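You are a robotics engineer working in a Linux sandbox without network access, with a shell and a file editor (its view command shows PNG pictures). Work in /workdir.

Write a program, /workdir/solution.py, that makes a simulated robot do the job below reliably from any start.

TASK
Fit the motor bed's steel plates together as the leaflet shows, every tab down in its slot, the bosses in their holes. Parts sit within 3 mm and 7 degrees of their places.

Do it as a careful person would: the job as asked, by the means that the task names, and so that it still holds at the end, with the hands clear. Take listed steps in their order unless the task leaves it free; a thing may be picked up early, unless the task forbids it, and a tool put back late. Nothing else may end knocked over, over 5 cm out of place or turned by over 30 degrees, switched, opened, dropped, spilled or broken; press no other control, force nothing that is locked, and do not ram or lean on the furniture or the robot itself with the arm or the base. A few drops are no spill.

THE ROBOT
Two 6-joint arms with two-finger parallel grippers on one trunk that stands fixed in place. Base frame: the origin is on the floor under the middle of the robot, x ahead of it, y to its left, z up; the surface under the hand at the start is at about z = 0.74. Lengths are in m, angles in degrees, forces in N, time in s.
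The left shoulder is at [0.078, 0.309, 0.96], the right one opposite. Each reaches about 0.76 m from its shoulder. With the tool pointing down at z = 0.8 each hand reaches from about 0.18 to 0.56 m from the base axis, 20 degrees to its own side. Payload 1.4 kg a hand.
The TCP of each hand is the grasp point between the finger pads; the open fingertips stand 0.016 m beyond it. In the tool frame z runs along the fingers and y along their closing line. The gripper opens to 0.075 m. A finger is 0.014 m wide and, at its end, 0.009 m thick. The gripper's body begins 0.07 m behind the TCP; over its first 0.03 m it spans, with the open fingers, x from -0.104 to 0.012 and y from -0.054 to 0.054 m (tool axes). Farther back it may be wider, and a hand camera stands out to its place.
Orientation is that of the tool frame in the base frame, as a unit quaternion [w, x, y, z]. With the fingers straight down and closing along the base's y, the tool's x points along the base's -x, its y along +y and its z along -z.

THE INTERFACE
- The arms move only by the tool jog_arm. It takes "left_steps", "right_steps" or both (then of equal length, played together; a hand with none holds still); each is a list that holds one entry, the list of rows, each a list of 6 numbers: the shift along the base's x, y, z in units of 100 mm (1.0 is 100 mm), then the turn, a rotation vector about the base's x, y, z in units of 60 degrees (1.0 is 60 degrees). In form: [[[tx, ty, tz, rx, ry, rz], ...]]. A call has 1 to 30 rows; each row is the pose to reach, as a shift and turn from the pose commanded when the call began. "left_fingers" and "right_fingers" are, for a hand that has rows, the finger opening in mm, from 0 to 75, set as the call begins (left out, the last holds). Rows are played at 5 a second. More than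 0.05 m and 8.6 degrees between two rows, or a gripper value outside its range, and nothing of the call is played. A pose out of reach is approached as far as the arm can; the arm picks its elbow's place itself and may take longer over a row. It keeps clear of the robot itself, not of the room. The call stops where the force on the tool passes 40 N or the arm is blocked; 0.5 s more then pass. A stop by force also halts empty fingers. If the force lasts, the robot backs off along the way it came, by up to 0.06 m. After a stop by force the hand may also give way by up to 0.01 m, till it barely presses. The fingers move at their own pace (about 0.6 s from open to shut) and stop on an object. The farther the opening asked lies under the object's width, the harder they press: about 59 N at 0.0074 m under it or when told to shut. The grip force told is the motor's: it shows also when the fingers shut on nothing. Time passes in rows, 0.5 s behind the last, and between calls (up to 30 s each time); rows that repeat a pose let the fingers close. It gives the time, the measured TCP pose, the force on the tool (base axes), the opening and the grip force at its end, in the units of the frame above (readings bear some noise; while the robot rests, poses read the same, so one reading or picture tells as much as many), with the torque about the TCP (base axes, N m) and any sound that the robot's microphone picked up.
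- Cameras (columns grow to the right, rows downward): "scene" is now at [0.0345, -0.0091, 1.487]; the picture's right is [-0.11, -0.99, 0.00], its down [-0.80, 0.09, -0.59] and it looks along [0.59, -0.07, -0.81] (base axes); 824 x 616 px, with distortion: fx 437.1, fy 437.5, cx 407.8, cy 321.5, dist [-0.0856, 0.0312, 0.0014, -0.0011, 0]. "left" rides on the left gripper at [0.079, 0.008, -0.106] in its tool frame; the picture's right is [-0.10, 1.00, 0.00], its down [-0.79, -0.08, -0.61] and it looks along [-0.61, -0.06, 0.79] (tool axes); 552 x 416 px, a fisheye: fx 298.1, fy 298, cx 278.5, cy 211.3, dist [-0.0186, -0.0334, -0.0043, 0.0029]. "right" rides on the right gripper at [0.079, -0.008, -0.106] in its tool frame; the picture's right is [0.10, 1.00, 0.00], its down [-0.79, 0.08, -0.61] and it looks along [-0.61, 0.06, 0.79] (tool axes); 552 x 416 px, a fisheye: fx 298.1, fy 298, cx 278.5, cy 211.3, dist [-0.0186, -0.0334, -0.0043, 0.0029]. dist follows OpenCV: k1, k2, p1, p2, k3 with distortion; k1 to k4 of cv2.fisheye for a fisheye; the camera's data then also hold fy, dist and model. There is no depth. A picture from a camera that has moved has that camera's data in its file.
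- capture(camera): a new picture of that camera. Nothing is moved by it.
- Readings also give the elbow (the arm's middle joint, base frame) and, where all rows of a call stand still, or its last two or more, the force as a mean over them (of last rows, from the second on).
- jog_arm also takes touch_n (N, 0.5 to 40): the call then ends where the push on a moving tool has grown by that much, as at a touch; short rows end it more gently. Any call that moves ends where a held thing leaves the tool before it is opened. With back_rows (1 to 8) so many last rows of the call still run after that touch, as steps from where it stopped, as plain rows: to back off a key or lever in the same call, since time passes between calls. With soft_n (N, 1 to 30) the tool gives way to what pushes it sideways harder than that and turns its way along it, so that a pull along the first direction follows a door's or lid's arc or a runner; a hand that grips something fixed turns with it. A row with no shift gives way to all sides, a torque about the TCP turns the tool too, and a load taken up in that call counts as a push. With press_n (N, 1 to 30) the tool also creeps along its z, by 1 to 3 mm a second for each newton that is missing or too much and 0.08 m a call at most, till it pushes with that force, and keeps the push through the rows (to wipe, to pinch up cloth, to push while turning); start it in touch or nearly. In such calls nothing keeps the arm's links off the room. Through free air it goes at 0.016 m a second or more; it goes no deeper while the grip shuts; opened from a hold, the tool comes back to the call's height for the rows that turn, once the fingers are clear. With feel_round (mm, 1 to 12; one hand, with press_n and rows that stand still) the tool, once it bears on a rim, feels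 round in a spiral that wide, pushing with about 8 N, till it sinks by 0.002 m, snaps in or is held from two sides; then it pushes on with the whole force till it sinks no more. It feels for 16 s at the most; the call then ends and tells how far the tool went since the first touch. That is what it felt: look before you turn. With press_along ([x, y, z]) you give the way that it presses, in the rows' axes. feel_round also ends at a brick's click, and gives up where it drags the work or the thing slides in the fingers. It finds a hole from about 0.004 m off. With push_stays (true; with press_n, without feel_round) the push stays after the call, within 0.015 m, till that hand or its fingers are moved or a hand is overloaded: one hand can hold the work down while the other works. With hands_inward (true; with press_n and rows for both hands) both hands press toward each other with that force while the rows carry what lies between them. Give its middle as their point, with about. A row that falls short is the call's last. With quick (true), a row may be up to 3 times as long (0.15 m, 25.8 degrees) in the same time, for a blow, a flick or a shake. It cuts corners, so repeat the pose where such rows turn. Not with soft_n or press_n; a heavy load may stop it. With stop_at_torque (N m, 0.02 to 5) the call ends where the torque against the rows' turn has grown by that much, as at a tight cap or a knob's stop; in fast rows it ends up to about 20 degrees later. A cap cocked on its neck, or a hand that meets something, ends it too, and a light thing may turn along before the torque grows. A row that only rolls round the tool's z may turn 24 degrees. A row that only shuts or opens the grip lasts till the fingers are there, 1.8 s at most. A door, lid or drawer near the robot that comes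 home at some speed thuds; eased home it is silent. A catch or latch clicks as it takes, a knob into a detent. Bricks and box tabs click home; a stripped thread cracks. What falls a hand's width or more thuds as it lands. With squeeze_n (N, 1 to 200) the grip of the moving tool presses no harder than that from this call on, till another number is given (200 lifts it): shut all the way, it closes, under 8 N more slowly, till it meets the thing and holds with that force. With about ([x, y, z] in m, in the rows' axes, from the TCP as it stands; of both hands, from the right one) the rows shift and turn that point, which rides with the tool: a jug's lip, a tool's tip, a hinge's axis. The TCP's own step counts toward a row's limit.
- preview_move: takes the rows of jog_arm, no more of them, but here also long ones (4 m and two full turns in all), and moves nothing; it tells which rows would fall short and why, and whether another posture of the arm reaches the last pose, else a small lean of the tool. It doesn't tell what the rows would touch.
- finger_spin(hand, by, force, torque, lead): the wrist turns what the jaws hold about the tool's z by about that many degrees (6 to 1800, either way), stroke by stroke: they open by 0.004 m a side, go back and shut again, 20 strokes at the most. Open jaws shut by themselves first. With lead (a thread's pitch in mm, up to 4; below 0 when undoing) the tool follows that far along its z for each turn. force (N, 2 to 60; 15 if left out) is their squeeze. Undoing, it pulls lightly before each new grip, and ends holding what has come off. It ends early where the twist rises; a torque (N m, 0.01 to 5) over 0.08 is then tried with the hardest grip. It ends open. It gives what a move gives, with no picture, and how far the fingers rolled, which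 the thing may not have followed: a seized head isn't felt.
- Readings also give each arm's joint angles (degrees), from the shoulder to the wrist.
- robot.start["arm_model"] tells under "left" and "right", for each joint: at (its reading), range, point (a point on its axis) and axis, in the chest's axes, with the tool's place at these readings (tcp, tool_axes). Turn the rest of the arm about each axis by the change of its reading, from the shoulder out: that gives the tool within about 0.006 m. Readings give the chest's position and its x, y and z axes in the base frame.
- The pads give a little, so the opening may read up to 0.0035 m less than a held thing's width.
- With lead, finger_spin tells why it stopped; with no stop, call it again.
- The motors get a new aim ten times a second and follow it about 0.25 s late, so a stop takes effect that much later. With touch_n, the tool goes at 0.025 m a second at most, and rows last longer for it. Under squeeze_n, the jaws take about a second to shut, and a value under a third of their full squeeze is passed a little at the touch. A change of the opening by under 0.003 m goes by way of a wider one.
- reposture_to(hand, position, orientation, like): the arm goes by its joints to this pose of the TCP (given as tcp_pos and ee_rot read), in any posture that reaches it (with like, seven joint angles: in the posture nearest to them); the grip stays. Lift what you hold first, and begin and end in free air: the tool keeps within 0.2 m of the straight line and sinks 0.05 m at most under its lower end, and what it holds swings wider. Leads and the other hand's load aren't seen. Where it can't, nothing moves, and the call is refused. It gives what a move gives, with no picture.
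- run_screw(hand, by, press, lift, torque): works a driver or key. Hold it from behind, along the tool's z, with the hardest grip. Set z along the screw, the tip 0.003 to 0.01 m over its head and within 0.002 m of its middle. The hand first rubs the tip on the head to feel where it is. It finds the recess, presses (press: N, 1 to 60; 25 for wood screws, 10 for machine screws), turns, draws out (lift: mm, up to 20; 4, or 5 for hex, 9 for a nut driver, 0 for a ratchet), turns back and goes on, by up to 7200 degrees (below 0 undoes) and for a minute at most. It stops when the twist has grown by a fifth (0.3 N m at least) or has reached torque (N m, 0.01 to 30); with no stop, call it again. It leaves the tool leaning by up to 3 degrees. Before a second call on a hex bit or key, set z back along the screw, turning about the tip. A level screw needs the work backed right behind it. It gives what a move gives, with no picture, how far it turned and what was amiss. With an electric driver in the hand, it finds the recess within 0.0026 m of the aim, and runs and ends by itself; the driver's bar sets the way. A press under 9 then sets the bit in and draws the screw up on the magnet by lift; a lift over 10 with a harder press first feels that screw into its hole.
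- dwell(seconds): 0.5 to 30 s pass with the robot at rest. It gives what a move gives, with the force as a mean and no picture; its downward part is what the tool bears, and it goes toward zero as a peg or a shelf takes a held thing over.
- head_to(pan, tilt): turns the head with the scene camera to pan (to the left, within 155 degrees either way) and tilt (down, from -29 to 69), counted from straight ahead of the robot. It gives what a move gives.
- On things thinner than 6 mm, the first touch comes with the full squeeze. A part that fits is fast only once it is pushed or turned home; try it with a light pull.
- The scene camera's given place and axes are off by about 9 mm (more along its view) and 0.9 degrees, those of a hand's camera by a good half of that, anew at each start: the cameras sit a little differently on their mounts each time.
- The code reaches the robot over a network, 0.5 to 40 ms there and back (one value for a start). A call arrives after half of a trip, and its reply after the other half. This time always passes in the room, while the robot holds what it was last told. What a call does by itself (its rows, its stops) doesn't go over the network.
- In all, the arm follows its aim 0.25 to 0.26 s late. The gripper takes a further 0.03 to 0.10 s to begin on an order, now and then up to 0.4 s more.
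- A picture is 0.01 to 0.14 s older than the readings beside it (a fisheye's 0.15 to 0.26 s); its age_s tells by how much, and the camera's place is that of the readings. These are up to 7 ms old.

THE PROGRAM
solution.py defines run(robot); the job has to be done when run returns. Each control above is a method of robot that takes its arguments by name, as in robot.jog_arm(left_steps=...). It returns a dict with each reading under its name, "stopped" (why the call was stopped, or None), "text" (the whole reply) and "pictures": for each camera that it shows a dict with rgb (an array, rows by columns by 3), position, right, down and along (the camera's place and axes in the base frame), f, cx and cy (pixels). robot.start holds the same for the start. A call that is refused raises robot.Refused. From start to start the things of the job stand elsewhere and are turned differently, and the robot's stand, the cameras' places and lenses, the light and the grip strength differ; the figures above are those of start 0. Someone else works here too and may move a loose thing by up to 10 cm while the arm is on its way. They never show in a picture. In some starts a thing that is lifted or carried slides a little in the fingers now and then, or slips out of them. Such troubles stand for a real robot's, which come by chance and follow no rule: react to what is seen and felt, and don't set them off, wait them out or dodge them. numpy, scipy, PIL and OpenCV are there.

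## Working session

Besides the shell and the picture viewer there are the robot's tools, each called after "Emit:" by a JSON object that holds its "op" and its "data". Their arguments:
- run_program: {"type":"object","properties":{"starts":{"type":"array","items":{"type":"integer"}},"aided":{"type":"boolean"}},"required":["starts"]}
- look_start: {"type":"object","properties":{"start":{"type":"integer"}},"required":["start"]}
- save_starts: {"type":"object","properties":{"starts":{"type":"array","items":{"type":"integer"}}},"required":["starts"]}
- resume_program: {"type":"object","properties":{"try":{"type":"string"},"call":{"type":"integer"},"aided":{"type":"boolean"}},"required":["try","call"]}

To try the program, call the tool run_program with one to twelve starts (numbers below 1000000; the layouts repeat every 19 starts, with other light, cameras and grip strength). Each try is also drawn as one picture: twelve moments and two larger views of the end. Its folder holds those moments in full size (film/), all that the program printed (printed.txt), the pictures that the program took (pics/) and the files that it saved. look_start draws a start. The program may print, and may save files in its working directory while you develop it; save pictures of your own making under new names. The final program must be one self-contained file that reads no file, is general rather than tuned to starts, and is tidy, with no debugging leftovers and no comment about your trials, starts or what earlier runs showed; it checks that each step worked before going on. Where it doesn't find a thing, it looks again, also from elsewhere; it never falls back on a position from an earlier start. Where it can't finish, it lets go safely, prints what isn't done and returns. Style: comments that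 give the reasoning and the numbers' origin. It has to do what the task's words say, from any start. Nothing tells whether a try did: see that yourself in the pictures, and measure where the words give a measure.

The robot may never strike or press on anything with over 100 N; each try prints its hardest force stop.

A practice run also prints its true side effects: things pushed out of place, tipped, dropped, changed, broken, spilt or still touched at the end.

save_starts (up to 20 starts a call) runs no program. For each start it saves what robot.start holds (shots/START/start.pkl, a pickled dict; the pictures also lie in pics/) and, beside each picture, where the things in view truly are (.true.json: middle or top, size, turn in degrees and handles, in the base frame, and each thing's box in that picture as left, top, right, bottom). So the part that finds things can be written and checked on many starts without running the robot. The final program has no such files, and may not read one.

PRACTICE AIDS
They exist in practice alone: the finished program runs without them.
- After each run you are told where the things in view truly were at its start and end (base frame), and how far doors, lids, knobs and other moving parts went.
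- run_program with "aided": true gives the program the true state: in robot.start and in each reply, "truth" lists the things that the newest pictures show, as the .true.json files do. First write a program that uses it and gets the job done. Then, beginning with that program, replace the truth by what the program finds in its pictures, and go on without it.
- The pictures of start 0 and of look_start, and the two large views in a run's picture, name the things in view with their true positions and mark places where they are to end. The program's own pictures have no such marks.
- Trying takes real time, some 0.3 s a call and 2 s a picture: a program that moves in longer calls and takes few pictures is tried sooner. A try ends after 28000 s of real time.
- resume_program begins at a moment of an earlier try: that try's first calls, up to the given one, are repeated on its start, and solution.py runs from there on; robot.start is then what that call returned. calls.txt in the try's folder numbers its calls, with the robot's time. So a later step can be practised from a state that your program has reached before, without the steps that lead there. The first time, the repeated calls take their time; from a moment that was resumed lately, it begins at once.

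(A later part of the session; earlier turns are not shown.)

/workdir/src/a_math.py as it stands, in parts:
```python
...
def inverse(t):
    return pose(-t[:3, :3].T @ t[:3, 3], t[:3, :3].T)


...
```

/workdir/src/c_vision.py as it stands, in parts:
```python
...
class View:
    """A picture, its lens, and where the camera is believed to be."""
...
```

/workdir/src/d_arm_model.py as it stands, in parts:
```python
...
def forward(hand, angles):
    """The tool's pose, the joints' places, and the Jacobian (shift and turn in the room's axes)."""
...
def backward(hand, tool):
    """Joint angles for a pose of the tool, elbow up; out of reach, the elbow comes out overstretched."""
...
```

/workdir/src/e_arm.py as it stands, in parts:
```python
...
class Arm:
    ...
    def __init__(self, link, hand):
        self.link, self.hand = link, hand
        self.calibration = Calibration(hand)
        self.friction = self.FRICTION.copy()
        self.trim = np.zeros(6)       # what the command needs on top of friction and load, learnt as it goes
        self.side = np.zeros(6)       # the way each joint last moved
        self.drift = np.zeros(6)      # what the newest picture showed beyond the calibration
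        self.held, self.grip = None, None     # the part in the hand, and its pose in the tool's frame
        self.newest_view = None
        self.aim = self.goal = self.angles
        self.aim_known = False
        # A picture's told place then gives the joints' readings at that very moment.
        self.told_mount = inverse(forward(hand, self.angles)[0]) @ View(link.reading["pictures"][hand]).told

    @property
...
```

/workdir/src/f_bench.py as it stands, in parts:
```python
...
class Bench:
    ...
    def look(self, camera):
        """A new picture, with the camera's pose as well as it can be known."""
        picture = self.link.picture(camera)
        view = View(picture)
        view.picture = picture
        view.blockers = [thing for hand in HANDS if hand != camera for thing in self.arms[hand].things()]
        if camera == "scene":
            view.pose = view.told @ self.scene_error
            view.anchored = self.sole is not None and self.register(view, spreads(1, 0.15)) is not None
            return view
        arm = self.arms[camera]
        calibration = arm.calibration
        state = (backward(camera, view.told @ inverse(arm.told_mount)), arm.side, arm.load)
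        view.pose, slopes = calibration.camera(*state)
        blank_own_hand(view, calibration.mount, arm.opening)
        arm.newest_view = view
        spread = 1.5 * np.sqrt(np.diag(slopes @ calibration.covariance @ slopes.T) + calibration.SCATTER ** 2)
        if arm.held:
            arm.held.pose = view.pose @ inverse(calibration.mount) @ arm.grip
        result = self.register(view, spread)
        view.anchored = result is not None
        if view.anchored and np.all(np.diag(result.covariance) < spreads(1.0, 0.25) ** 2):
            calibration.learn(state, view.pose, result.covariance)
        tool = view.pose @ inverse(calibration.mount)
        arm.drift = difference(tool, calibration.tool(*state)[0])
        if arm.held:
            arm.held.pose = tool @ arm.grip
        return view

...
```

```bash
cd /workdir && cat src/h_plan.py src/i_handle.py
```

```text
# --------------------------------------------------------------------------------------
# Choosing a hand and a grip that serve both where a part lies and where it is to go.
# --------------------------------------------------------------------------------------

ABOVE = 55 * MM                   # picks and places begin and end this far straight above
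HALF_TURNS = [np.eye(4), turn(EZ, 180)]


class Grip:
    """The tool's pose in a part's frame, the part's width between the pads, and how little such a grip is liked."""

    def __init__(self, tool, width, cost, roll=0.0):
        self.tool, self.width, self.cost, self.roll = tool, width, cost, roll


def tips_at(x, z, pitch, roll=0.0):
    """The tool's pose with the middle of the pads' ends over x and their lowest corner at z (mm)."""
    axes = tool_axes(0, pitch, roll)
    corners = np.array([(-7, 0, 16), (7, 0, 16), (-15, 0, 5)]) @ axes.T
    return pose((np.array([x, 0, z - corners[:, 2].min()]) - [1, 1, 0] * (axes @ [0, 0, 10])) * MM, axes)


def grips_for(shape):
    """Grips with the pads flat on the part, which leave it free to go into its place."""
    if shape in PLATES:           # over its middle, so that its weight does not twist it out of the pads
        return [Grip(tips_at(x, 33 if shape is EYE else 28, pitch), 5 * MM, (x / 20) ** 2 + (pitch / 50) ** 2)
                for pitch in range(-60, 31, 10) for x in ([0] if shape is EYE else [0] + both_ways(8, 16, 50))]
    if shape is RAIL:             # the tips end level with its underside, which is to lie on the ribs
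        return [Grip(tips_at(x, -3, pitch), 34 * MM, (x / 20) ** 2 + (pitch / 35) ** 2)
                for pitch in range(-50, 31, 10) for x in [0] + both_ways(10, 25, 50)]
    return [Grip(tips_at(0, z, pitch), 21.6 * MM, (pitch / 45) ** 2 + (z + 5.5) / 3)
            for pitch in (0, -15, -30, -40, -50, -56, -62, 20, 40, 50) for z in (-5.5, -1)]


def symmetries(shape):
    return [turn(EZ, yaw) for yaw in range(0, 360, 15)] if shape is BOSS else HALF_TURNS


def lying(thing):
    return thing.shape is BOSS and abs(thing.pose[2, 2]) < 0.7


def tidy_pose(thing):
    """Of the poses that look the same, the one that the grips are made for."""
    if thing.shape is RAIL and thing.pose[2, 2] < 0:
        thing.pose = thing.pose @ turn(EX, 180)
    if thing.shape is BOSS:       # with its y level
        thing.pose = thing.pose @ turn(EZ, heading(thing.pose[2, :2]))


def askew_grips(rail):
    """For a rail that leans: the hand stays more upright than the rail, and the pads meet two of its long edges."""
    lean = np.arctan2(rail.pose[2, 1], rail.pose[2, 2]) / DEG
    grips = []
    for roll in both_ways(*[abs(lean) * share for share in (1, 0.7, 0.4) if abs(lean) * share > 4]):
        sine, cosine = abs(np.sin(roll * DEG)), np.cos(roll * DEG)
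        grips += [Grip(turn(EX, roll) @ tips_at(x, 3.5 * cosine - 17 * sine - 5, pitch), (34 * cosine + 7 * sine) * MM,
                       3 + abs(roll) / 15 + (x / 25) ** 2 + (pitch / 35) ** 2, roll)
                  for pitch in range(-40, 21, 20) for x in [0] + both_ways(25, 50)]
    return grips


def best_end(arm, poses, grip, opening, obstacles, rise, limit):
    """Of the part's poses, the one at which the arm stays farthest from its limits and from other things, and the cost."""
    rated = []
    for place in poses:
        tools = [shift(z=z) @ place @ grip.tool for z in (2.5 * MM, rise / 2, rise)]   # the tips may just touch below
        room = leeway(arm.rough_angles(tools[0]))
        if room > 2:
            room = min(room, leeway(arm.rough_angles(tools[2])))
        if room > 2:
            rated.append(((max(0, 25 - room) / 12) ** 2 - room / 1000, place, tools))
    best = None
    for cost, place, tools in sorted(rated, key=lambda entry: entry[0]):
        if cost > limit - 0.1:
            break
        gap = Obstacles.FAR
        for tool in tools:
            gap = min(gap, obstacles.clearance(hand_things(tool, opening), 10 * MM)) if gap > 1.5 * MM else gap
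        cost += (max(0, 10 - gap / MM) / 5) ** 2
        if gap > 1.5 * MM and cost < limit:
            limit, best = cost, place
    return (limit, best) if best is not None else (np.inf, None)


class Plan:
    """The arm takes the part, posed as `start`, with the fingers `spare` wider than it, and sets it down at `goal`."""

    def __init__(self, cost, arm, grip, start, spare, goal=None):
        self.cost, self.arm, self.grip, self.start, self.spare, self.goal = cost, arm, grip, start, spare, goal


def around(bench, thing):
    return Obstacles([other for other in bench.things if other is not thing], bench.wall)


def plan_picks(bench, thing, grips):
    """The ways to take hold of the part, best first."""
    tidy_pose(thing)
    obstacles, plans = around(bench, thing), []
    if any(Thing(thing.shape, shift(z=z * MM) @ thing.pose).overlaps(obstacles.things) for z in (5, 10, 15)):
        return []                 # something lies on it
    starts = [thing.pose @ s for s in (HALF_TURNS if lying(thing) else symmetries(thing.shape))]
    for grip, arm in itertools.product(sorted(grips, key=lambda grip: grip.cost), bench.arms.values()):
        worst = min([plan.cost for plan in plans], default=np.inf) + 8
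        for spare, more in ((16 * MM, 0), (8 * MM, 1.5)):
            cost, start = best_end(arm, starts, grip, grip.width + spare, obstacles, ABOVE, worst - grip.cost)
            if start is not None:
                plans.append(Plan(grip.cost + cost + more, arm, grip, start, spare))
                break
    return sorted(plans, key=lambda plan: plan.cost)


def plan_move(bench, thing, picks, goal, rise=ABOVE):
    """The best of the picks for bringing the part to this pose; None if none will do."""
    obstacles, best = around(bench, thing), None
    goals = [goal @ s for s in symmetries(thing.shape)]
    for pick in picks:
        limit = (best.cost if best else np.inf) - pick.cost
        cost, end = best_end(pick.arm, goals, pick.grip, pick.grip.width + 10 * MM, obstacles, rise, limit)
        if end is not None:
            best = Plan(pick.cost + cost, pick.arm, pick.grip, pick.start, pick.spare, end)
    return best


def places(sole):
    """The leaflet's steps 2 to 7: each part's shape and its pose, from the slots in the sole plate."""
    def at(shape, x, y, z=0.0, yaw=0.0):
        return Thing(shape, sole.pose @ shift(x * MM, y * MM, z * MM) @ turn(EZ, yaw))
    far = np.sign(sole.pose[0, 0])    # the far ones come first, so that the arms need not reach over the near ones
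    return ([at(LONG_RIB, x * far, 0, yaw=90) for x in (28, -28)]
            + [at(MIDDLE_RIB, 0, y * far) for y in both_ways(25)]
            + [at(END_RIB, 0, y * far) for y in both_ways(75)]
            + [at(EYE, 0, y * far) for y in both_ways(125)]
            + [at(RAIL, x * far, 0, 59.5, 90) for x in (46, -46)]
            + [at(BOSS, x * far, y, 71) for x in (46, -46) for y in both_ways(50)])


# --------------------------------------------------------------------------------------
# Taking parts up and putting them down.
# --------------------------------------------------------------------------------------

class Lost(Trouble):
    """A part is not where it was believed to be."""

    def __init__(self, thing):
        super().__init__(f"a {thing.shape.name} is not where it was")
        self.thing = thing


def level_frame(thing):
    return pose(thing.middle) @ turn(EZ, heading(thing.pose[:3, 1]) - 90)


def check_on(bench, views, thing, search=12 * MM):
    """Find a part again where it rests; how far it was from where it was believed to be."""
    before = Thing(thing.shape, thing.pose)
    spread = spreads((4, 4, 0.8), (1, 1, 8 * lying(thing)) if thing.shape is BOSS else (4, 0.7, 3))
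    result = refit(views, thing, bench.things, spread, search, level_frame(thing))
    trace('check', thing.shape.name, result.six * UNITS, result.support, result.count)  #DEV
    if result.support < 0.35 or result.count < 25:
        thing.pose = before.pose
        raise Lost(thing)
    return np.linalg.norm(thing.probes - before.probes, axis=1).max()


def holds(arm, width):
    """The pads give, so the opening reads up to 3.5 mm too small; on a 5 mm plate it reads about 4.3 mm."""
    return max(2 * MM, width - 4.5 * MM) < arm.opening < width + 2 * MM


def take(bench, thing, plan):
    arm, grip = plan.arm, plan.grip
    bench.park(bench.arms[other(arm.hand)])
    thing.pose = plan.start
    bench.travel(arm, arm.angles_for(shift(z=ABOVE) @ thing.pose @ grip.tool), fingers=grip.width + plan.spare)
    if check_on(bench, [bench.look(arm.hand)], thing) > 8 * MM:
        raise Trouble(f"a {thing.shape.name} has moved")
    target = thing.pose @ grip.tool
    for z, step in ((ABOVE - 12 * MM, 6 * MM), (0, 8 * MM)):
        arm.follow(arm.straight(arm.tool_at(arm.goal), shift(z=z) @ target, step))
        if z:
            arm.learn_lag(0.5)
    reached = arm.tool
    trace('take', arm.hand, thing.shape.name, 'miss', difference(reached, target) * UNITS)  #DEV
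    arm.follow([arm.goal] * 3, fingers=0)
    if holds(arm, grip.width):
        # The pads centre the part; it can be off only along them.
        slip = to_six(inverse(reached) @ target) * [1, 0, 1, 0, 1, 0]
        arm.taken_from = thing.pose
        arm.held, arm.grip = thing, from_six(slip) @ inverse(grip.tool)
        arm.follow(arm.straight(arm.tool_at(arm.goal), shift(z=ABOVE) @ target, 6 * MM))
    trace('width', arm.opening / MM)  #DEV
    if not holds(arm, grip.width):
        raise Trouble(f"the {arm.hand} hand did not get hold of the {thing.shape.name}")


def let_go(bench, arm, rise=ABOVE):
    """Take the strain out of the arm first, or it would spring against the part as the fingers open."""
    thing, here = arm.held, arm.angles
    arm.follow([here] * 6, bear=0, shake=[1.4, 1.4, 1.2, 1, 0, 0])
    thing.pose = arm.tool @ arm.grip
    arm.follow([here] * 3, bear=0, fingers=arm.opening + 11 * MM, shake=[0] * 3)
    arm.held = None
    trace('let go, spring', difference(arm.tool, arm.tool_at(here)) * UNITS)  #DEV
    tool = arm.tool_at(here)
    arm.follow(arm.straight(tool, shift(z=rise) @ tool, 6 * MM))


def put_down(bench, arm, goal):
    thing, tool = arm.held, goal @ inverse(arm.grip)
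    bench.travel(arm, arm.angles_for(shift(z=ABOVE) @ tool))
    arm.follow(arm.straight(arm.tool_at(arm.goal), shift(z=8 * MM) @ tool, 8 * MM))
    arm.learn_lag(0.5)
    arm.follow(arm.straight(arm.tool_at(arm.goal), shift(z=-5 * MM) @ tool, 2 * MM))
    let_go(bench, arm)
    thing.pose = shift(z=goal[2, 3] - thing.pose[2, 3]) @ thing.pose
    check_on(bench, [bench.look(arm.hand)], thing)


def free_spots(bench, thing):
    """Poses on the bare bench, outside the sole plate, with room for the fingers; the handiest first."""
    obstacles = Obstacles([other for other in bench.things if other is not thing], bench.wall - 0.05, floor=0)
    spots = []
    for x, y in grid(0.02, 0.2, 0.56) + [bench.sole.pose[0, 3] + 0.13, 0]:
        way = np.array([x, y]) - SHOULDER[HANDS[int(y < 0)]][:2]
        for yaw in [heading(way), 0, 90] if thing.shape is RAIL else [0]:
            place = shift(x, y, TABLE - thing.shape.box[0, 2]) @ turn(EZ, yaw)
            # Nothing is laid nearer to the bench's edge than the sole plate lies.
            if apply(place, thing.shape.probes)[:, 0].min() > bench.sole.probes[:, 0].min():
                spots.append((abs(np.linalg.norm(way) - 0.4) + 0.2 * abs(y) + 0.0005 * abs(yaw - heading(way)) * (thing.shape is RAIL), place))
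    for _, place in sorted(spots, key=lambda entry: entry[0]):
        if obstacles.clearance([Thing(thing.shape, place)], 28 * MM) >= 28 * MM:
            yield place


def set_aside(bench, thing):
    picks = plan_picks(bench, thing, grips_for(thing.shape))
    for spot in itertools.islice(free_spots(bench, thing), 200):
        plan = plan_move(bench, thing, picks, spot)
        if plan and plan.cost < picks[0].cost + 4:
            trace('aside', thing.shape.name, spot[:3, 3], plan.arm.hand, plan.cost)  #DEV
            take(bench, thing, plan)
            put_down(bench, plan.arm, plan.goal)
            return
    raise Trouble(f"no way to set the {thing.shape.name} aside")
```

```bash
cd /workdir && cat src/j_fit.py src/k_run.py rec.py e7.py build.py dev.py lg.py
```

```text
# --------------------------------------------------------------------------------------
# Putting a held part into its place.
# --------------------------------------------------------------------------------------

# How high above its place a part first meets what it goes into.
ENTRY = {LONG_RIB: 7.4 * MM, MIDDLE_RIB: 56 * MM, END_RIB: 56 * MM, EYE: 7.4 * MM, RAIL: 6.5 * MM, BOSS: 6.5 * MM}


def watch(bench, arm, poses):
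    """Bring the other hand's camera to where it sees most of the held part, which is to go through these poses."""
    watcher = bench.arms[other(arm.hand)]
    worker = [arm.things(arm.rough_angles(place @ inverse(arm.grip))) for place in poses]
    parts = [Thing(arm.held.shape, place) for place in poses]
    others = [thing for thing in bench.things if thing is not arm.held]
    obstacles = Obstacles(others + parts, bench.wall, arm=sum(worker, []))
    view, side = copy.copy(watcher.newest_view), 1 if watcher.hand == "right" else -1
    view.blockers, rated = worker[0], []
    for yaw, pitch, aside in itertools.product(range(-30, 151, 20), (-10, -30, -50), (-30, 0, 30)):
        for distance in (0.2, 0.25, 0.3, 0.36):
            tool = viewpoint(watcher.hand, parts[0].middle - [0, 0, 0.01], side * yaw, pitch, distance, aside=aside)
            angles = watcher.rough_angles(tool)
            if leeway(angles) > 6 and bench.clearance(watcher, angles, obstacles, WIDE) > 22 * MM:
                view.pose = tool @ watcher.calibration.mount
                edges = Edges(view, parts[:1], others)
                # Edges that run along the part say nothing of where it is lengthwise.
                rated.append((np.sqrt(len(edges) * np.sum(np.abs(edges.tangents @ poses[0][:3, 0]) < 0.8)), tool, (yaw, pitch, aside, distance)))
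                break
    for score, tool, what in sorted(rated, key=lambda entry: -entry[0])[:8]:
        goal = watcher.angles_for(tool)
        if bench.route(watcher, goal, WIDE):
            trace('watch', what, score)  #DEV
            bench.travel(watcher, goal, fingers=WIDE)
            return
    raise Trouble("no place to watch from")


def measure_held(bench, arm, doubt):
    """Where the part sits in the hand, from the hand's own camera, which sees it edge on, and the watching one."""
    views = [bench.look(hand) for hand in (arm.hand, other(arm.hand))]
    tool, spread = arm.tool, spreads((doubt / MM, 0.5, doubt / MM), (0, doubt / MM, 0.4))
    prior = arm.held.pose  #DEV
    result = refit([view for view in views if view.anchored], arm.held, bench.things, spread, frame=tool)
    trace('held', [int(v.anchored) for v in views], result.six * UNITS, result.support, result.count, 'sd', np.sqrt(np.diag(result.covariance)) * UNITS, 'drift', arm.drift * UNITS)  #DEV
    show('held', views, [arm.held, bench.sole] + bench.fitted, bench.things, (prior, tool))  #DEV
    if result.support < 0.3:
        raise Trouble(f"the {arm.held.shape.name} is not to be seen in the hand")
    arm.grip = inverse(tool) @ arm.held.pose


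def offset(arm, goal):
    """Of the held part from its goal, in the goal's axes, by the joints' readings."""
    return to_six(inverse(goal) @ arm.tool @ arm.grip)


def press(arm, goal, poses, forces, shake=None):
    """Lead the part through poses and push with forces (N), both in the goal's frame, one of each a row."""
    back, foot = inverse(arm.grip), apply(arm.grip, EZ * arm.held.shape.box[0, 2])
    arm.follow([arm.angles_for(goal @ place @ back) for place in poses], [(goal[:3, :3] @ force, foot) for force in forces],
               shake=None if shake is None else [shake] * (len(poses) - 1) + [0])
    trace('  press', np.array(forces[-1]), '->', offset(arm, goal) * UNITS)  #DEV
    peek(arm, goal)  #DEV


def ramp(start, end, count):
    return [np.array(start) + (np.array(end) - np.array(start)) * (i + 1) / count for i in range(count)]


def catch_slot(bench, arm, goal):
    """Get the tabs into their slots, which have 0.4 mm to spare a side and no lead-in.

    The plate leans, so that one edge of its tabs is lowest. That edge lands inside the slot, short of the far wall,
    and is dragged against the wall; there the rest of the tab has room and drops in.
    """
    shape = arm.held.shape
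    inward = np.sign((SHOULDER[arm.hand] - goal[:3, 3]) @ goal[:3, :3]) * [shape is EYE, 1, 0]
    corner = (inward * [15, 2.5, 0] - [0, 0, 7.4]) * MM
    tilt = pose(axes=rotation(np.array([-6 * inward[1], 4 * inward[0], 0]) * DEG))

    def at(short, height):
        return pose(corner * [1, 1, 0] + inward * (0.4 * MM - short) + EZ * height) @ tilt @ pose(-corner)
    arm.steady(goal @ at(1.6 * MM, 2.5 * MM) @ inverse(arm.grip), 0.7 * MM)
    trace('  hover want', to_six(at(1.6 * MM, 2.5 * MM)) * UNITS, 'read', offset(arm, goal) * UNITS)  #DEV
    measure_held(bench, arm, 0.5 * MM); trace('  seen', offset(arm, goal) * UNITS)  #DEV
    down, drag = -3.5 * EZ, 3.5 * inward
    press(arm, goal, [at(1.6 * MM, z) for z in ramp(2.5 * MM, 0, 3)] + [at(1.6 * MM, 0)] * 4, [0 * EZ] * 3 + ramp(0 * EZ, down, 4))
    if offset(arm, goal)[2] > 4 * MM:
        press(arm, goal, [at(short, -0.5 * MM) for short in ramp(1.6 * MM, 0, 8)], ramp(down, down + drag, 8))
    for size in (0, 2.5, 4):
        if offset(arm, goal)[2] < 4 * MM:
            return True
        wiggle = [EX * size * np.sin(row * np.pi / 4) * (shape is LONG_RIB) for row in range(16)]
        press(arm, goal, [at(0, -MM)] * 16, [1.8 * down + drag + w for w in wiggle], shake=1.6)
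    return offset(arm, goal)[2] < 4 * MM


def work_down(arm, goal):
    """Lower the part. Where it catches, push and waggle it, each time a little more; whether it got down."""
    stalls = 0
    while stalls < 5:
        start = offset(arm, goal)
        height = start[2]
        if stalls == 0:
            end = max(height - 16 * MM, 0)
            poses = [from_six(six) for six in ramp(start * [0, 0, 1, 1, 1, 0], np.r_[0, 0, end, 0, 0, 0], 8)]
            press(arm, goal, poses + poses[-1:] * 2, [-4 * EZ * (height < 20 * MM)] * 10)
        else:
            phases = np.arange(24) * np.pi / 6
            size = (stalls - 1) / 3
            press(arm, goal, [shift(z=height - 2 * MM) @ turn(EZ, 2.0 * size * np.sin(1.5 * a)) for a in phases],
                  [np.array([5 * size * np.sin(a), 5 * size * np.sin(2 * a), -6]) for a in phases], shake=1.6)
        now = offset(arm, goal)[2]
        if now < 0.7 * MM:
            return True
        stalls = 0 if height - now > (11 * MM if stalls == 0 else 2.5 * MM) else stalls + 1
    return False


def set_in(bench, arm, goal):
    thing = arm.held
    high = shift(z=ENTRY[thing.shape] + 10 * MM) @ goal
    bench.travel(arm, arm.angles_for(shift(z=25 * MM) @ high @ inverse(arm.grip)))
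    watch(bench, arm, [high, goal, shift(z=ENTRY[thing.shape] + 50 * MM) @ goal])
    for attempt in range(3):
        arm.steady(high @ inverse(arm.grip), 2 * MM)
        measure_held(bench, arm, 2.5 * MM)
        trace('  high', offset(arm, goal) * UNITS)  #DEV
        if thing.shape in (LONG_RIB, EYE):
            caught = catch_slot(bench, arm, goal)
        else:
            arm.steady(shift(z=-7 * MM) @ high @ inverse(arm.grip), 0.7 * MM)
            measure_held(bench, arm, 0.5 * MM); trace('  seen', offset(arm, goal) * UNITS)  #DEV
            caught = True
        if caught and work_down(arm, goal):
            break
        trace('  stuck'); measure_held(bench, arm, 2 * MM); trace('  seen', offset(arm, goal) * UNITS)  #DEV
        arm.follow(arm.straight(arm.tool, high @ inverse(arm.grip), 3 * MM))
    else:
        raise Trouble(f"the {thing.shape.name} does not go in")
    let_go(bench, arm, 45 * MM)
    thing.pose = goal
    views = [bench.look(hand) for hand in HANDS]
    result = refit(views, thing, bench.things, spreads((1, 1, 3), (3, 2, 1)))
    trace('FITTED', thing.shape.name, result.six * UNITS, result.support, result.count)  #DEV
    show('fitted', views, [thing], bench.things)  #DEV
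    bench.loose.remove(thing)
    bench.fitted.append(thing)


def on_sole(bench, thing):
    return Obstacles([Thing(SOLE, shift(z=8 * MM) @ bench.sole.pose)], floor=0).clearance([thing]) < 3 * MM


def recover(bench, trouble):
    for arm in bench.arms.values():
        if not arm.aim_known:
            arm.renew_aim()
        if arm.held and arm.opening < 2 * MM:
            trace('LOST from hand', arm.held.shape.name, arm.tool[:3, 3])  #DEV
            thing, arm.held = arm.held, None
            thing.pose = arm.taken_from
        if arm.held:
            raise RuntimeError('still holding')


def fit_part(bench, place):
    plans = [(plan_move(bench, thing, plan_picks(bench, thing, grips_for(thing.shape)), place.pose, ENTRY[thing.shape] + 35 * MM), thing)
             for thing in bench.loose if thing.shape is place.shape]
    if not any(plan for plan, _ in plans):
        note('NO PLAN', place.shape.name)
        return
    plan, thing = min((entry for entry in plans if entry[0]), key=lambda entry: entry[0].cost)
    trace('PLAN', thing.shape.name, plan.arm.hand, plan.cost, to_six(inverse(pose(axes=DOWN)) @ plan.grip.tool) * UNITS)  #DEV
    take(bench, thing, plan)
    set_in(bench, plan.arm, plan.goal)


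def persist(bench, step, *arguments):
    for attempt in range(3):
        try:
            return step(bench, *arguments)
        except Trouble as trouble:
            note(trouble)
            trace('TROUBLE', trouble)  #DEV
            recover(bench, trouble)
    raise RuntimeError('gave up')


def do_job(bench):
    for thing in sorted(bench.loose, key=lambda thing: -thing.middle[2]):
        if thing.shape in (RAIL, BOSS) and on_sole(bench, thing):
            persist(bench, set_aside, thing)
    for place in places(bench.sole):
        if not any(thing.shape is place.shape and np.linalg.norm(thing.middle - place.middle) < 8 * MM for thing in bench.fitted):
            checkpoint(bench)  #DEV
            persist(bench, fit_part, place)
    for arm in bench.arms.values():
        bench.park(arm)
# dev only: records every reply (without pixels) so that a run can be replayed offline
import pickle,time,traceback,os
class Recorder:
    def __init__(s,robot):
        s._r=robot; s.start=robot.start; s.Refused=robot.Refused; s.log=[('start',{},s._strip(robot.start))]
    def _strip(s,r):
        r=dict(r); r['pictures']={k:{a:b for a,b in p.items() if a!='rgb'} for k,p in r.get('pictures',{}).items()}; return r
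    def __getattr__(s,name):
        def f(**kw):
            try: r=getattr(s._r,name)(**kw)
            except s.Refused as e: s.log.append((name,kw,{'refused':str(e)})); raise
            s.log.append((name,kw,s._strip(r))); return r
        return f
    def save(s): pickle.dump(s.log,open('log.pkl','wb'))
UNITS=np.r_[[1000]*3,[1/DEG]*3]
np.set_printoptions(precision=2,suppress=True,linewidth=200)
_T={'r':None,'f':None,'t0':time.time()}
def _fmt(w):
    if isinstance(w,(float,np.floating)): return '%.2f'%w
    if isinstance(w,np.ndarray): return '['+' '.join('%.2f'%x if np.abs(w).max()>0.9 or w.size!=3 else '%.3f'%x for x in w.ravel())+']'
    if isinstance(w,(tuple,list)): return '('+' '.join(map(_fmt,w))+')'
    return str(w)
def trace(*w):
    line=' '.join(map(_fmt,w))
    if _T['r'] is None: print(line); return
    if _T['f'] is None: _T['f']=open('trace.txt','w')
    _T['f'].write('%d %s\n'%(len(_T['r'].log)-1+_T.get('base',0),line)); _T['f'].flush()
def _overlay(view,things,others,scale=2):
    im=cv2.resize(view.rgb[...,::-1],None,fx=scale,fy=scale,interpolation=cv2.INTER_CUBIC); e=Edges(view,things,others,3.0)
    if len(e):
        _,px,n=e.draw(np.eye(4)); w,c=e.look(px,n,2); m=(c*np.exp(-0.5*(w/0.8)**2)).max(1)
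        for p,g in zip(px,m): cv2.circle(im,tuple(int(round(v*8)) for v in ((p+0.5)*scale-0.5)),6,(0,255,0) if g>0.3 else (0,0,255),-1,cv2.LINE_AA,3)
    return im
def show(name,views,things,others,extra=None):
    if _T['r'] is None: return
    memo={}; pickle.dump([_pack([things,others,extra,[v.blockers for v in views]],memo),[(dict(v.picture,rgb=cv2.imencode('.png',v.rgb)[1]),v.pose,cv2.imencode('.png',v.usable)[1],v.anchored) for v in views]],open('s%04d_%s.pkl'%(len(_T['r'].log)-1,name),'wb'))
    ims=[]
    for v in views:
        im=_overlay(v,things,others); c=np.clip(v.project(things[0].middle).round().astype(int),(180,150),v.size-np.array([180,150]))*2
        ims.append(im[c[1]-300:c[1]+300,c[0]-360:c[0]+360])
    cv2.imwrite('s%04d_%s.jpg'%(len(_T['r'].log)-1,name),np.hstack(ims),[1,88])
def _shapes():
    d={s.name:s for s in (SOLE,LONG_RIB,MIDDLE_RIB,END_RIB,EYE,RAIL,BOSS,LONG_STAND,SHORT_STAND,REST,BLOCK,LEAFLET,DECK,PALM,CAMERA)}
    d.update({'finger':FINGERS[1],'finger-':FINGERS[-1],'arm':LIMBS[3],'arm1':LIMBS[1],'arm2':LIMBS[2]}); return d
def _pack(o,memo):
    if id(o) in memo: return ('ref',memo[id(o)])
    if isinstance(o,Shape): return ('shape',[k for k,v in _shapes().items() if v is o][0])
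    if isinstance(o,Link): return ('link',)
    if isinstance(o,(Bench,Arm,Thing,View,Calibration)):
        memo[id(o)]=n=len(memo); d=dict(o.__dict__)
        if isinstance(o,View): d={k:d[k] for k in ('focal','centre','dist','fisheye','pose','size','usable')}
        return ('obj',n,type(o).__name__,{k:_pack(v,memo) for k,v in d.items()})
    if isinstance(o,dict): return ('dict',[(_pack(k,memo),_pack(v,memo)) for k,v in o.items()])
    if isinstance(o,(list,tuple,set)): return (type(o).__name__,[_pack(v,memo) for v in o])
    return ('val',o)
def _unpack(p,link,memo):
    k=p[0]
    if k=='ref': return memo[p[1]]
    if k=='shape': return _shapes()[p[1]]
    if k=='link': return link
    if k=='obj':
        o=memo[p[1]]=object.__new__(globals()[p[2]]); o.__dict__.update({a:_unpack(v,link,memo) for a,v in p[3].items()}); return o
    if k=='dict': return {_unpack(a,link,memo):_unpack(v,link,memo) for a,v in p[1]}
    if k in('list','tuple','set'): return {'list':list,'tuple':tuple,'set':set}[k](_unpack(v,link,memo) for v in p[1])
    return p[1]
def checkpoint(bench):
    if _T['r'] is None: return
    n=len(_T['r'].log)-1
    while _T['r'].log[n][0]=='capture': n-=1
    n+=_T.get('base',0); trace('checkpoint',n,'t',bench.link.reading['time'],'wall',int(time.time()-_T['t0']),'cpu',int(time.process_time())); pickle.dump(_pack(bench,{}),open('cp%d.pkl'%n,'wb'))
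def restore(path,robot):
    return _unpack(pickle.load(open(path,'rb')),Link(robot),{})
def load_shown(path):
    p,V=pickle.load(open(path,'rb')); things,others,extra,bl=_unpack(p,None,{}); views=[]
    for (pic,ps,us,an),b in zip(V,bl):
        v=View(dict(pic,rgb=cv2.imdecode(pic['rgb'],1))); v.pose=ps; v.usable=cv2.imdecode(us,0); v.anchored=an; v.blockers=b; views.append(v)
    return views,things,others,extra
def peek(arm,goal):
    b=_T.get('peek')
    if b is None: return
    drift,cal=arm.drift,arm.calibration; learn=cal.learn; cal.learn=lambda *a:None
    views=[b.look(h) for h in (arm.hand,other(arm.hand))]; del cal.learn
    tool=arm.tool; seen=to_six(inverse(goal)@tool@arm.grip)*UNITS
    r=refit(views,arm.held,b.things,spreads((2,0.7,2),(1.0,2,0.5)),frame=tool)
    trace('     peek by camera',seen,'in hand',r.six*UNITS,r.support); show('peek',views,[arm.held,b.sole]+b.fitted,b.things,(tool@arm.grip,tool)); arm.drift=drift
def run(robot):
    robot=Recorder(robot); _T['r']=robot
    try:
        if robot.start['time']>1:
            path,n=open('/workdir/v/resume.txt').read().split(); _T['base']=int(n); open('base.txt','w').write(path+' '+n); b=restore('/workdir/runs/%s/cp%s.pkl'%(path,n),robot)
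        else:
            b=Bench(robot); survey(b); checkpoint(b)
        if os.path.exists('/workdir/v/peek'): _T['peek']=b
        do_job(b)
    except Exception: print(traceback.format_exc(limit=-2,chain=False)[-500:])
    finally: robot.save()
import glob,sys
s=''.join(open(f).read() for f in sorted(glob.glob('/workdir/src/*.py')))
if len(sys.argv)==1: s=''.join(l for l in s.splitlines(True) if not l.rstrip().endswith('#DEV'))
for f in sys.argv[1:]: s+='\n\n'+open(f).read()
open('/workdir/solution.py','w').write(s); compile(s,'s','exec'); print(s.count('\n'),'lines')
import glob,json,pickle,os,time,sys
for f in sorted(glob.glob('/workdir/src/*.py')): exec(compile(open(f).read(),f,'exec'))
from mont import mont
exec(open("/workdir/rec.py").read())
np.set_printoptions(precision=2,suppress=True,linewidth=200)
def loadview(path):
    d=json.load(open(path+'.json')); d['rgb']=cv2.imread(path+'.png')[...,::-1].copy(); return View(d)
def overlay(view,things,others=(),scale=2,crop=None,color=(0,255,0),gap=2.0,im=None):
    if im is None: im=cv2.resize(view.rgb[...,::-1],None,fx=scale,fy=scale,interpolation=cv2.INTER_CUBIC)
    if things:
      e=Edges(view,things,others,gap)
      if len(e):
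        _,px,n=e.draw(np.eye(4)); w,c=e.look(px,n,2); m=(c*np.exp(-0.5*(w/0.8)**2)).max(1)
        for p,g in zip(px,m):
            cv2.circle(im,tuple(int(round(v*8)) for v in ((p+0.5)*scale-0.5)),5,color if g>0.3 else (0,0,255),-1,cv2.LINE_AA,3)
    if crop is not None: im=im[crop[1]*scale:crop[3]*scale,crop[0]*scale:crop[2]*scale]
    return im
def measure_old(pairs,face,sym=(1,1,1),reach=3,minn=3):
    acc={}
    for v,t,others in pairs:
        e=Edges(v,[t],others,1.0); P,px,n=e.draw(np.eye(4)); w,c=e.look(px,n,reach)
        sc=c*np.exp(-0.5*(w/reach)**2); k=sc.argmax(1); r=w[np.arange(len(k)),k]; ok=sc.max(1)>0.4
        S=t.shape
        for i in np.flatnonzero(ok):
            j=e.index[i]
            if abs(S.first[j]@face)<0.99: continue
            if S.first[j]@t.pose[:3,:3].T@(v.eye-P[i])<0: continue
            o=t.pose[:3,:3]@S.second[j]; g=(v.project(P[i]+1e-5*o)-px[i])@n[i]/1e-5
            if abs(g)<700: continue
            mid=S.points[S.edge==S.edge[j]].mean(0)*1000; nn=S.second[j].copy()
            for a in range(3):
                if sym[a] and mid[a]<-1e-6: mid[a]*=-1; nn[a]*=-1
            mid=mid-np.array(face)*(mid@face)
            acc.setdefault((tuple(np.round(mid,1)+0),tuple(np.round(nn,1)+0)),[]).append(r[i]/g*1000)
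    for k in sorted(acc):
        if len(acc[k])>=minn: print('  ',[float(x) for x in k[0]],[float(x) for x in k[1]],'%.2f'%np.median(acc[k]),len(acc[k]))
def lock(path,things,others=(),sp=(8,4)):
    v=loadview(path); best=None
    for a in (0,1):
        f=fit([v],things,v.pose,spreads(*sp),others,reach=(16,12,8,5,3,2,1.2,1.0,1.0)[a*2:])
        if best is None or f.evidence>best.evidence: best=f
    f=best; v.pose=inverse(f.motion)@v.pose; print(path[-9:],f.six[:3]*1000,f.six[3:]/DEG,round(f.support,2),f.count); return v

def lock2(path,things,others=(),wide=0.036):
    v=loadview(path); e=Edges(v,things,others)
    mid=e.points.mean(0); ax=unit(mid-v.eye)
    off=grid(0.002,wide,wide)@v.pose[:3,:2].T
    hits=scan(e,[about(mid,turn(EZ,a))@pose(ax*d) for a in(-6,-3,0,3,6) for d in(-0.01,0,0.01)],off,2.0)
    fs=[fit([v],things,v.pose,spreads(15,5),others,reach=(6,4,2.5,1.5,1,1),start=to_six(inverse(v.pose)@m@v.pose)) for sc,m in hits]
    f=max(fs,key=lambda f:f.evidence); v.pose=inverse(f.motion)@v.pose; print(path[-9:],f.six[:3]*1000,f.six[3:]/DEG,round(f.support,2),f.count); return v
def refit_old(V,t,sp,others=(),reach=(6,4,2.5,1.5,1,1)):
    f=fit(V,[t],t.pose,spreads(*sp),others,reach=reach); t.pose=f.motion@t.pose; print(t.shape.name,t.pose[:3,3]*1000,heading(t.pose[:3,0]),round(f.support,2),f.count); return f

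class Replay:
    class Refused(Exception): pass
    class End(BaseException): pass
    def __init__(s,d,stop=None):
        s.d=d; s.log=pickle.load(open(d+'/log.pkl','rb')); s.n=0; s.stop=stop
        s.files=dict(zip([i for i,l in enumerate(s.log) if l[0]=='capture'],sorted((f for f in glob.glob(d+'/pics/*.png') if '/000_' not in f),key=lambda f:int(os.path.basename(f).split('_')[0])))); s.start=s._fill(0)
    def _fill(s,n):
        r=dict(s.log[n][2]); r['pictures']={k:dict(p,rgb=cv2.imread(s.files[n] if n else '%s/pics/000_%s.png'%(s.d,k))[...,::-1].copy()) for k,p in r.get('pictures',{}).items()}; return r
    def __getattr__(s,name):
        def f(**kw):
            s.n+=1
            if s.n>=len(s.log) or s.n==s.stop: raise s.End()
            if s.log[s.n][0]!=name: print('replay diverged at',s.n,name,s.log[s.n][0]); raise s.End()
            if 'refused' in s.log[s.n][2]: raise s.Refused()
            return s._fill(s.n)
        return f
def truth(s):
    T=[]
    for f in glob.glob(f'/workdir/shots/{s%19}/pics/*.true.json'):
        for t in json.load(open(f))["things"]:
            if not any(t['name']==u['name'] and np.allclose(t['centre'],u['centre'],atol=0.003) for u in T): T.append(t)
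    return T
def survey_data(s):
    sole,V=pickle.load(open('/workdir/v/survey%d.pkl'%s,'rb')); views=[]
    for p,ps,us,an in V:
        v=View(p); v.pose=ps; v.usable=us; v.anchored=an; v.picture=p; views.append(v)
    return Thing(SOLE,sole),views
def truth_in(s,sole):
    T=truth(s); c=[t for t in T if t['name']=='sole plate'][0]['centre']
    X=sole.pose@turn(EZ,0 if sole.pose[0,0]>0 else 180)@inverse(pose((c[0],c[1],0.748)))
    for t in T: t['p']=apply(X,np.array(t['centre']))
    return T
SH={s.name:s for s in (SOLE,LONG_RIB,MIDDLE_RIB,END_RIB,EYE,RAIL,BOSS,LONG_STAND,SHORT_STAND,REST,BLOCK,LEAFLET)}
def known_data(s): return [Thing(SH[n],p) for n,p in pickle.load(open('/workdir/v/known%d.pkl'%s,'rb'))]
def crop_at(v,things,others,scale=3,half=(110,80),at=None):
    c=v.project(np.mean([t.middle for t in things],0) if at is None else at).round().astype(int)
    c=np.clip(c,half,v.size-np.array(half))
    return overlay(v,things,others,scale=scale,crop=(c[0]-half[0],c[1]-half[1],c[0]+half[0],c[1]+half[1]))
def fake_bench(s):
    class R: start=pickle.load(open('/workdir/shots/%d/start.pkl'%s,'rb'))
    K=[Thing(SH[n],p) for n,p in pickle.load(open('/workdir/v/all%d.pkl'%s,'rb'))]
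    rr=Replay('/workdir/runs/01%d_start%d'%(s>9,s)); b=Bench(rr)
    for arm in b.arms.values(): b.park(arm)
    b.find_sole()
    for h in HANDS: b.calibrate(b.arms[h])
    b.sole=K[0]; b.loose=[t for t in K if t.shape in PLATES+(RAIL,BOSS)]; b.fixtures=[t for t in K[1:] if t not in b.loose]; b.floor=TABLE; b.wall=[t for t in K if t.shape is LEAFLET][0].pose[0,3]+0.04
    return b
_fb=fake_bench
def fake_bench(s):
    f='/workdir/v/cal%d.pkl'%s
    if not os.path.exists(f):
        b=_fb(s); pickle.dump([(a.calibration.values,a.calibration.mount,a.goal) for a in b.arms.values()],open(f,'wb')); return b
    class R: start=pickle.load(open('/workdir/shots/%d/start.pkl'%s,'rb'))
    b=Bench(R); K=[Thing(SH[n],p) for n,p in pickle.load(open('/workdir/v/all%d.pkl'%s,'rb'))]
    for a,(v,m,g) in zip(b.arms.values(),pickle.load(open(f,'rb'))): a.calibration.values=v; a.calibration.mount=m; a.goal=g
    b.sole=K[0]; b.loose=[t for t in K if t.shape in PLATES+(RAIL,BOSS)]; b.fixtures=[t for t in K[1:] if t not in b.loose]; b.floor=TABLE; b.wall=[t for t in K if t.shape is LEAFLET][0].pose[0,3]+0.04
    return b
def replay_from(run,n,stop=None,cp=None):
    """bench restored at checkpoint n of a run, with a robot that replays from there"""
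    rr=Replay('/workdir/runs/'+run,stop); base=int(open('/workdir/runs/%s/base.txt'%run).read().split()[1]) if os.path.exists('/workdir/runs/%s/base.txt'%run) else 0
    rr.n=n-base; k=rr.n
    while rr.log[k][0]=='capture': k-=1
    rr.start=dict(rr.log[k][2])
    return restore(cp or '/workdir/runs/%s/cp%d.pkl'%(run,n),rr)
import pickle,sys
L=pickle.load(open('runs/%s/log.pkl'%sys.argv[1],'rb'))
for i in range(int(sys.argv[2]),int(sys.argv[3])+1):
    n,kw,r=L[i]
    if n=='capture': print(i,n,kw); continue
    h='left' if 'left_steps' in kw or kw.get('hand')=='left' else 'right'
    if 'refused' in r: print(i,n,r); continue
    print(i,n,h,len(kw.get(h+'_steps',[[]])[0]),kw.get(h+'_fingers'),'t',r['time'],'w',r[h+'_gripper_width'],'gf',r[h+'_grip_force'],'F',r[h+'_ft_force'],r['stopped'],[l for l in r['text'].split('\n') if 'sound' in l.lower() or 'heard' in l.lower()])
```

```bash
cd /workdir && python3 - <<'E'
import re
s=open('src/e_arm.py').read()
s=s.replace("""        # A picture's told place then gives the joints' readings at that very moment.
        self.told_mount = inverse(forward(hand, self.angles)[0]) @ View(link.reading["pictures"][hand]).told
""","")
open('src/e_arm.py','w').write(s)
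s=open('src/f_bench.py').read()
s=s.replace("state = (backward(camera, view.told @ inverse(arm.told_mount)), arm.side, arm.load)","state = (arm.angles, arm.side, arm.load)")
open('src/f_bench.py','w').write(s)
E
ls runs | tail -20; ls runs/017_start12 | head -80; cat v/resume.txt; ls v/peek; cat runs/018_start12/trace.txt 2>/dev/null | head -80
```

```text
010_start6
010_start7
010_start8
010_start9
011_start10
011_start11
011_start12
011_start13
011_start14
011_start15
011_start16
011_start17
011_start18
012_start1
013_start1
014_start8
015_start8
016_start12
016_start8
017_start12
base.txt
calls.txt
cp118.pkl
cp68.pkl
cp91.pkl
film
film.png
log.pkl
pics
printed.txt
s0013_held.jpg
s0013_held.pkl
s0018_held.jpg
s0018_held.pkl
s0025_fitted.jpg
s0025_fitted.pkl
s0040_held.jpg
s0040_held.pkl
s0045_held.jpg
s0045_held.pkl
s0052_fitted.jpg
s0052_fitted.pkl
s0066_held.jpg
s0066_held.pkl
s0073_held.jpg
s0073_held.pkl
s0085_held.jpg
s0085_held.pkl
s0091_held.jpg
s0091_held.pkl
s0098_held.jpg
s0098_held.pkl
s0111_held.jpg
s0111_held.pkl
s0116_held.jpg
s0116_held.pkl
s0123_held.jpg
s0123_held.pkl
s0135_held.jpg
s0135_held.pkl
solution.py
trace.txt
016_start12 68ls: cannot access 'v/peek': No such file or directory
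```

```bash
cd /workdir && cat runs/017_start12/trace.txt | cut -c1-220
```

```text
68 checkpoint 68 t 184.90 wall 143 cpu 2
68 PLAN long rib right -0.07 [0.00 0.00 -44.00 0.00 0.00 0.00]
70 check long rib [0.29 -0.36 0.17 -0.46 -0.33 -0.01] 0.75 259
72 take right long rib miss [-0.76 0.34 0.52 -0.18 -0.03 0.02]
74 width 4.50
75 watch (90 -50 -30 0.36) 173.51
81 held (1 1) [-0.15 -0.19 -0.81 -0.00 -0.17 -0.20] 0.67 379 sd [0.10 0.09 0.18 0.00 0.18 0.09] drift [-0.52 0.58 -0.28 0.10 0.06 0.05]
81   high [-0.10 1.06 17.74 0.24 -0.09 0.25]
84   hover want [0.00 -0.41 10.12 -6.00 0.00 0.00] read [0.35 -0.55 10.61 -5.99 0.03 0.01]
86 held (1 1) [-0.08 0.06 0.86 -0.00 0.28 -0.01] 0.68 380 sd [0.10 0.09 0.17 0.00 0.16 0.09] drift [-0.35 -0.43 -0.14 -0.04 0.10 -0.05]
86   seen [-1.25 -0.67 10.50 -5.90 0.41 -0.11]
87   press [0.00 0.00 -3.50] -> [-0.71 0.05 2.30 -5.85 -0.07 -0.04]
88   press [-0.00 -0.00 -4.00] -> [0.14 0.51 -0.55 -0.09 -0.05 0.09]
90 let go, spring [0.20 -0.10 0.22 0.06 -0.10 -0.03]
93 FITTED long rib [0.33 -0.28 -0.01 -0.55 -0.08 0.10] 0.73 484
93 checkpoint 91 t 241.40 wall 225 cpu 11
93 PLAN long rib right -0.07 [0.00 0.00 -44.00 0.00 0.00 0.00]
97 check long rib [0.08 -0.62 0.24 -1.23 -0.43 -0.08] 0.77 253
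99 take right long rib miss [-0.62 1.24 0.69 -0.06 0.30 0.16]
101 width 4.70
102 watch (90 -50 -30 0.36) 170.84
108 held (1 1) [-0.06 -0.18 -0.27 -0.00 -0.01 -0.21] 0.69 378 sd [0.10 0.09 0.19 0.00 0.18 0.09] drift [-0.39 0.37 0.07 0.05 -0.03 0.06]
108   high [0.54 -0.13 17.37 -0.03 -0.08 0.33]
111   hover want [0.00 -0.41 10.12 -6.00 0.00 0.00] read [0.20 -0.38 10.49 -5.89 0.10 -0.01]
113 held (1 1) [-0.17 0.20 0.46 -0.00 0.13 -0.08] 0.71 360 sd [0.09 0.09 0.17 0.00 0.17 0.09] drift [-0.49 -0.19 0.00 -0.06 0.05 0.01]
113   seen [-0.79 -0.13 10.27 -5.79 0.34 0.02]
114   press [0.00 0.00 -3.50] -> [-1.46 0.58 1.51 -5.69 0.16 -0.16]
115   press [-0.00 -0.00 -4.00] -> [0.41 0.88 -0.81 -0.32 -0.15 0.08]
117 let go, spring [-0.12 0.40 0.03 0.08 -0.17 0.03]
120 FITTED long rib [0.31 -0.15 -0.15 -0.41 -0.24 0.01] 0.74 465
120 checkpoint 118 t 309.10 wall 305 cpu 21
120 PLAN square middle rib left 0.08 [3.42 0.00 -45.43 0.00 -20.00 0.00]
124 check square middle rib [0.37 -0.33 -0.19 -0.14 -0.31 0.04] 0.82 187
126 take left square middle rib miss [0.24 0.07 0.25 -0.16 -0.13 0.25]
128 width 4.50
129 watch (30 -50 30 0.30) 160.86
134 held (1 1) [1.33 0.04 -1.87 -0.00 0.34 0.23] 0.67 343 sd [0.10 0.13 0.16 0.00 0.13 0.16] drift [0.26 -0.27 -0.11 0.04 0.10 -0.10]
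134   high [-0.65 -0.35 65.35 0.02 0.55 -0.23]
141 held (1 1) [1.09 -0.43 -0.59 0.00 0.07 -0.12] 0.68 342 sd [0.09 0.13 0.15 0.00 0.13 0.16] drift [0.11 0.06 -0.01 0.03 0.06 -0.10]
141   seen [-0.70 0.62 59.26 0.09 0.13 0.21]
142   press [-0.000 -0.000 -0.000] -> [0.09 0.49 44.75 -0.01 0.06 -0.08]
143   press [-0.000 -0.000 -0.000] -> [0.21 -0.11 30.79 0.01 0.08 -0.10]
144   press [-0.000 -0.000 -0.000] -> [0.27 0.19 16.36 -0.00 -0.07 -0.11]
145   press [-0.00 -0.00 -4.00] -> [0.05 1.41 4.30 0.22 -0.20 0.14]
146   press [-0.00 -0.00 -4.00] -> [-0.99 0.87 3.91 0.25 -0.29 0.06]
147   press [-0.00 -0.00 -6.00] -> [0.29 1.91 3.79 0.41 -0.22 0.13]
148   press [-0.83 -1.44 -6.00] -> [-2.50 -0.36 3.79 0.16 -0.15 -0.27]
149   press [-1.67 -2.89 -6.00] -> [-1.81 -1.86 4.08 -0.36 -0.21 -0.67]
151   press [-2.50 -4.33 -6.00] -> [-2.23 -2.58 3.93 -0.53 -0.20 -0.84]
151   stuck
153 held (1 1) [1.10 -0.09 -0.90 -0.00 0.16 -0.09] 0.73 257 sd [0.12 0.13 0.22 0.00 0.17 0.16] drift [1.99 2.20 0.38 0.41 -0.28 0.33]
153   seen [0.17 0.29 4.58 -0.11 -0.37 -0.22]
159 held (1 1) [1.23 -0.37 -0.66 -0.00 -0.16 0.30] 0.70 343 sd [0.09 0.12 0.15 0.00 0.12 0.16] drift [-0.91 -0.30 0.04 -0.04 -0.06 -0.04]
159   high [-2.69 -1.68 64.67 -0.22 0.21 -0.44]
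166 held (1 1) [1.00 -0.13 -0.79 -0.00 0.31 -0.22] 0.66 341 sd [0.10 0.13 0.15 0.00 0.13 0.16] drift [-0.04 0.16 -0.19 -0.01 -0.03 0.02]
166   seen [0.12 -0.43 58.71 -0.02 0.38 0.26]
167   press [-0.000 -0.000 -0.000] -> [0.47 0.76 43.87 -0.05 0.03 0.25]
168   press [-0.000 -0.000 -0.000] -> [0.15 -0.43 29.14 0.10 -0.09 0.05]
169   press [-0.000 -0.000 -0.000] -> [0.44 -1.37 26.85 0.08 -0.29 -0.16]
170   press [-0.00 -0.00 -6.00] -> [-1.20 -1.31 25.91 -0.12 0.21 -0.00]
171   press [-0.83 -1.44 -6.00] -> [-3.10 0.42 13.81 0.26 0.81 0.02]
172   press [-0.00 -0.00 -4.00] -> [0.53 1.81 3.96 0.39 -0.21 0.32]
173   press [-0.00 -0.00 -6.00] -> [-0.25 1.69 3.66 0.70 -0.27 0.00]
174   press [-0.83 -1.44 -6.00] -> [-2.24 -0.07 3.61 0.06 -0.26 -0.31]
175   press [-1.67 -2.89 -6.00] -> [-2.14 -0.74 3.49 0.11 -0.14 -0.46]
177   press [-2.50 -4.33 -6.00] -> [-2.53 -1.72 3.54 -0.15 -0.27 -0.46]
177   stuck
179 held (1 1) [1.42 -0.32 -0.59 -0.00 -0.12 -0.08] 0.72 257 sd [0.12 0.13 0.22 0.00 0.17 0.17] drift [1.97 2.36 0.56 0.35 -0.22 0.32]
179   seen [0.15 0.87 4.00 0.30 -0.59 0.03]
184 held (1 1) [1.43 -0.37 -1.02 -0.00 -0.21 0.41] 0.68 345 sd [0.09 0.13 0.15 0.00 0.12 0.16] drift [-0.49 -0.22 0.02 -0.10 -0.01 -0.09]
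184   high [-3.69 -2.55 65.46 -0.42 0.18 -0.65]
191 held (1 1) [0.95 -0.24 -0.59 -0.00 0.11 0.00] 0.64 341 sd [0.09 0.13 0.15 0.00 0.13 0.16] drift [-0.57 -0.27 -0.03 -0.06 0.01 -0.10]
191   seen [-0.20 -0.31 59.08 0.03 0.14 -0.04]
192   press [-0.000 -0.000 -0.000] -> [0.74 0.12 45.48 -0.02 0.16 0.08]
193   press [-0.000 -0.000 -0.000] -> [0.06 -0.48 32.72 -0.01 0.07 -0.05]
194   press [-0.000 -0.000 -0.000] -> [0.05 0.59 18.74 0.07 -0.08 0.23]
195   press [-0.00 -0.00 -4.00] -> [-0.73 1.63 3.94 0.67 -0.06 0.28]
196   press [-0.00 -0.00 -4.00] -> [-0.96 1.56 3.87 0.70 -0.08 0.13]
197   press [-0.00 -0.00 -6.00] -> [0.42 2.19 3.68 0.55 -0.14 0.05]
198   press [-0.83 -1.44 -6.00] -> [-2.24 0.09 3.68 0.40 0.00 -0.35]
199   press [-1.67 -2.89 -6.00] -> [-2.50 -1.04 3.62 0.23 0.08 -0.59]
201   press [-2.50 -4.33 -6.00] -> [-2.44 -1.85 3.75 -0.06 0.10 -0.42]
201   stuck
203 held (1 1) [1.42 -0.11 -1.04 -0.00 0.06 -0.25] 0.69 259 sd [0.12 0.13 0.23 0.00 0.18 0.16] drift [2.31 1.91 0.31 0.40 -0.13 0.33]
203   seen [0.18 1.18 4.14 0.37 0.05 0.29]
204 TROUBLE the square middle rib does not go in
```

View /workdir/runs/017_start12/s0085_held.jpg

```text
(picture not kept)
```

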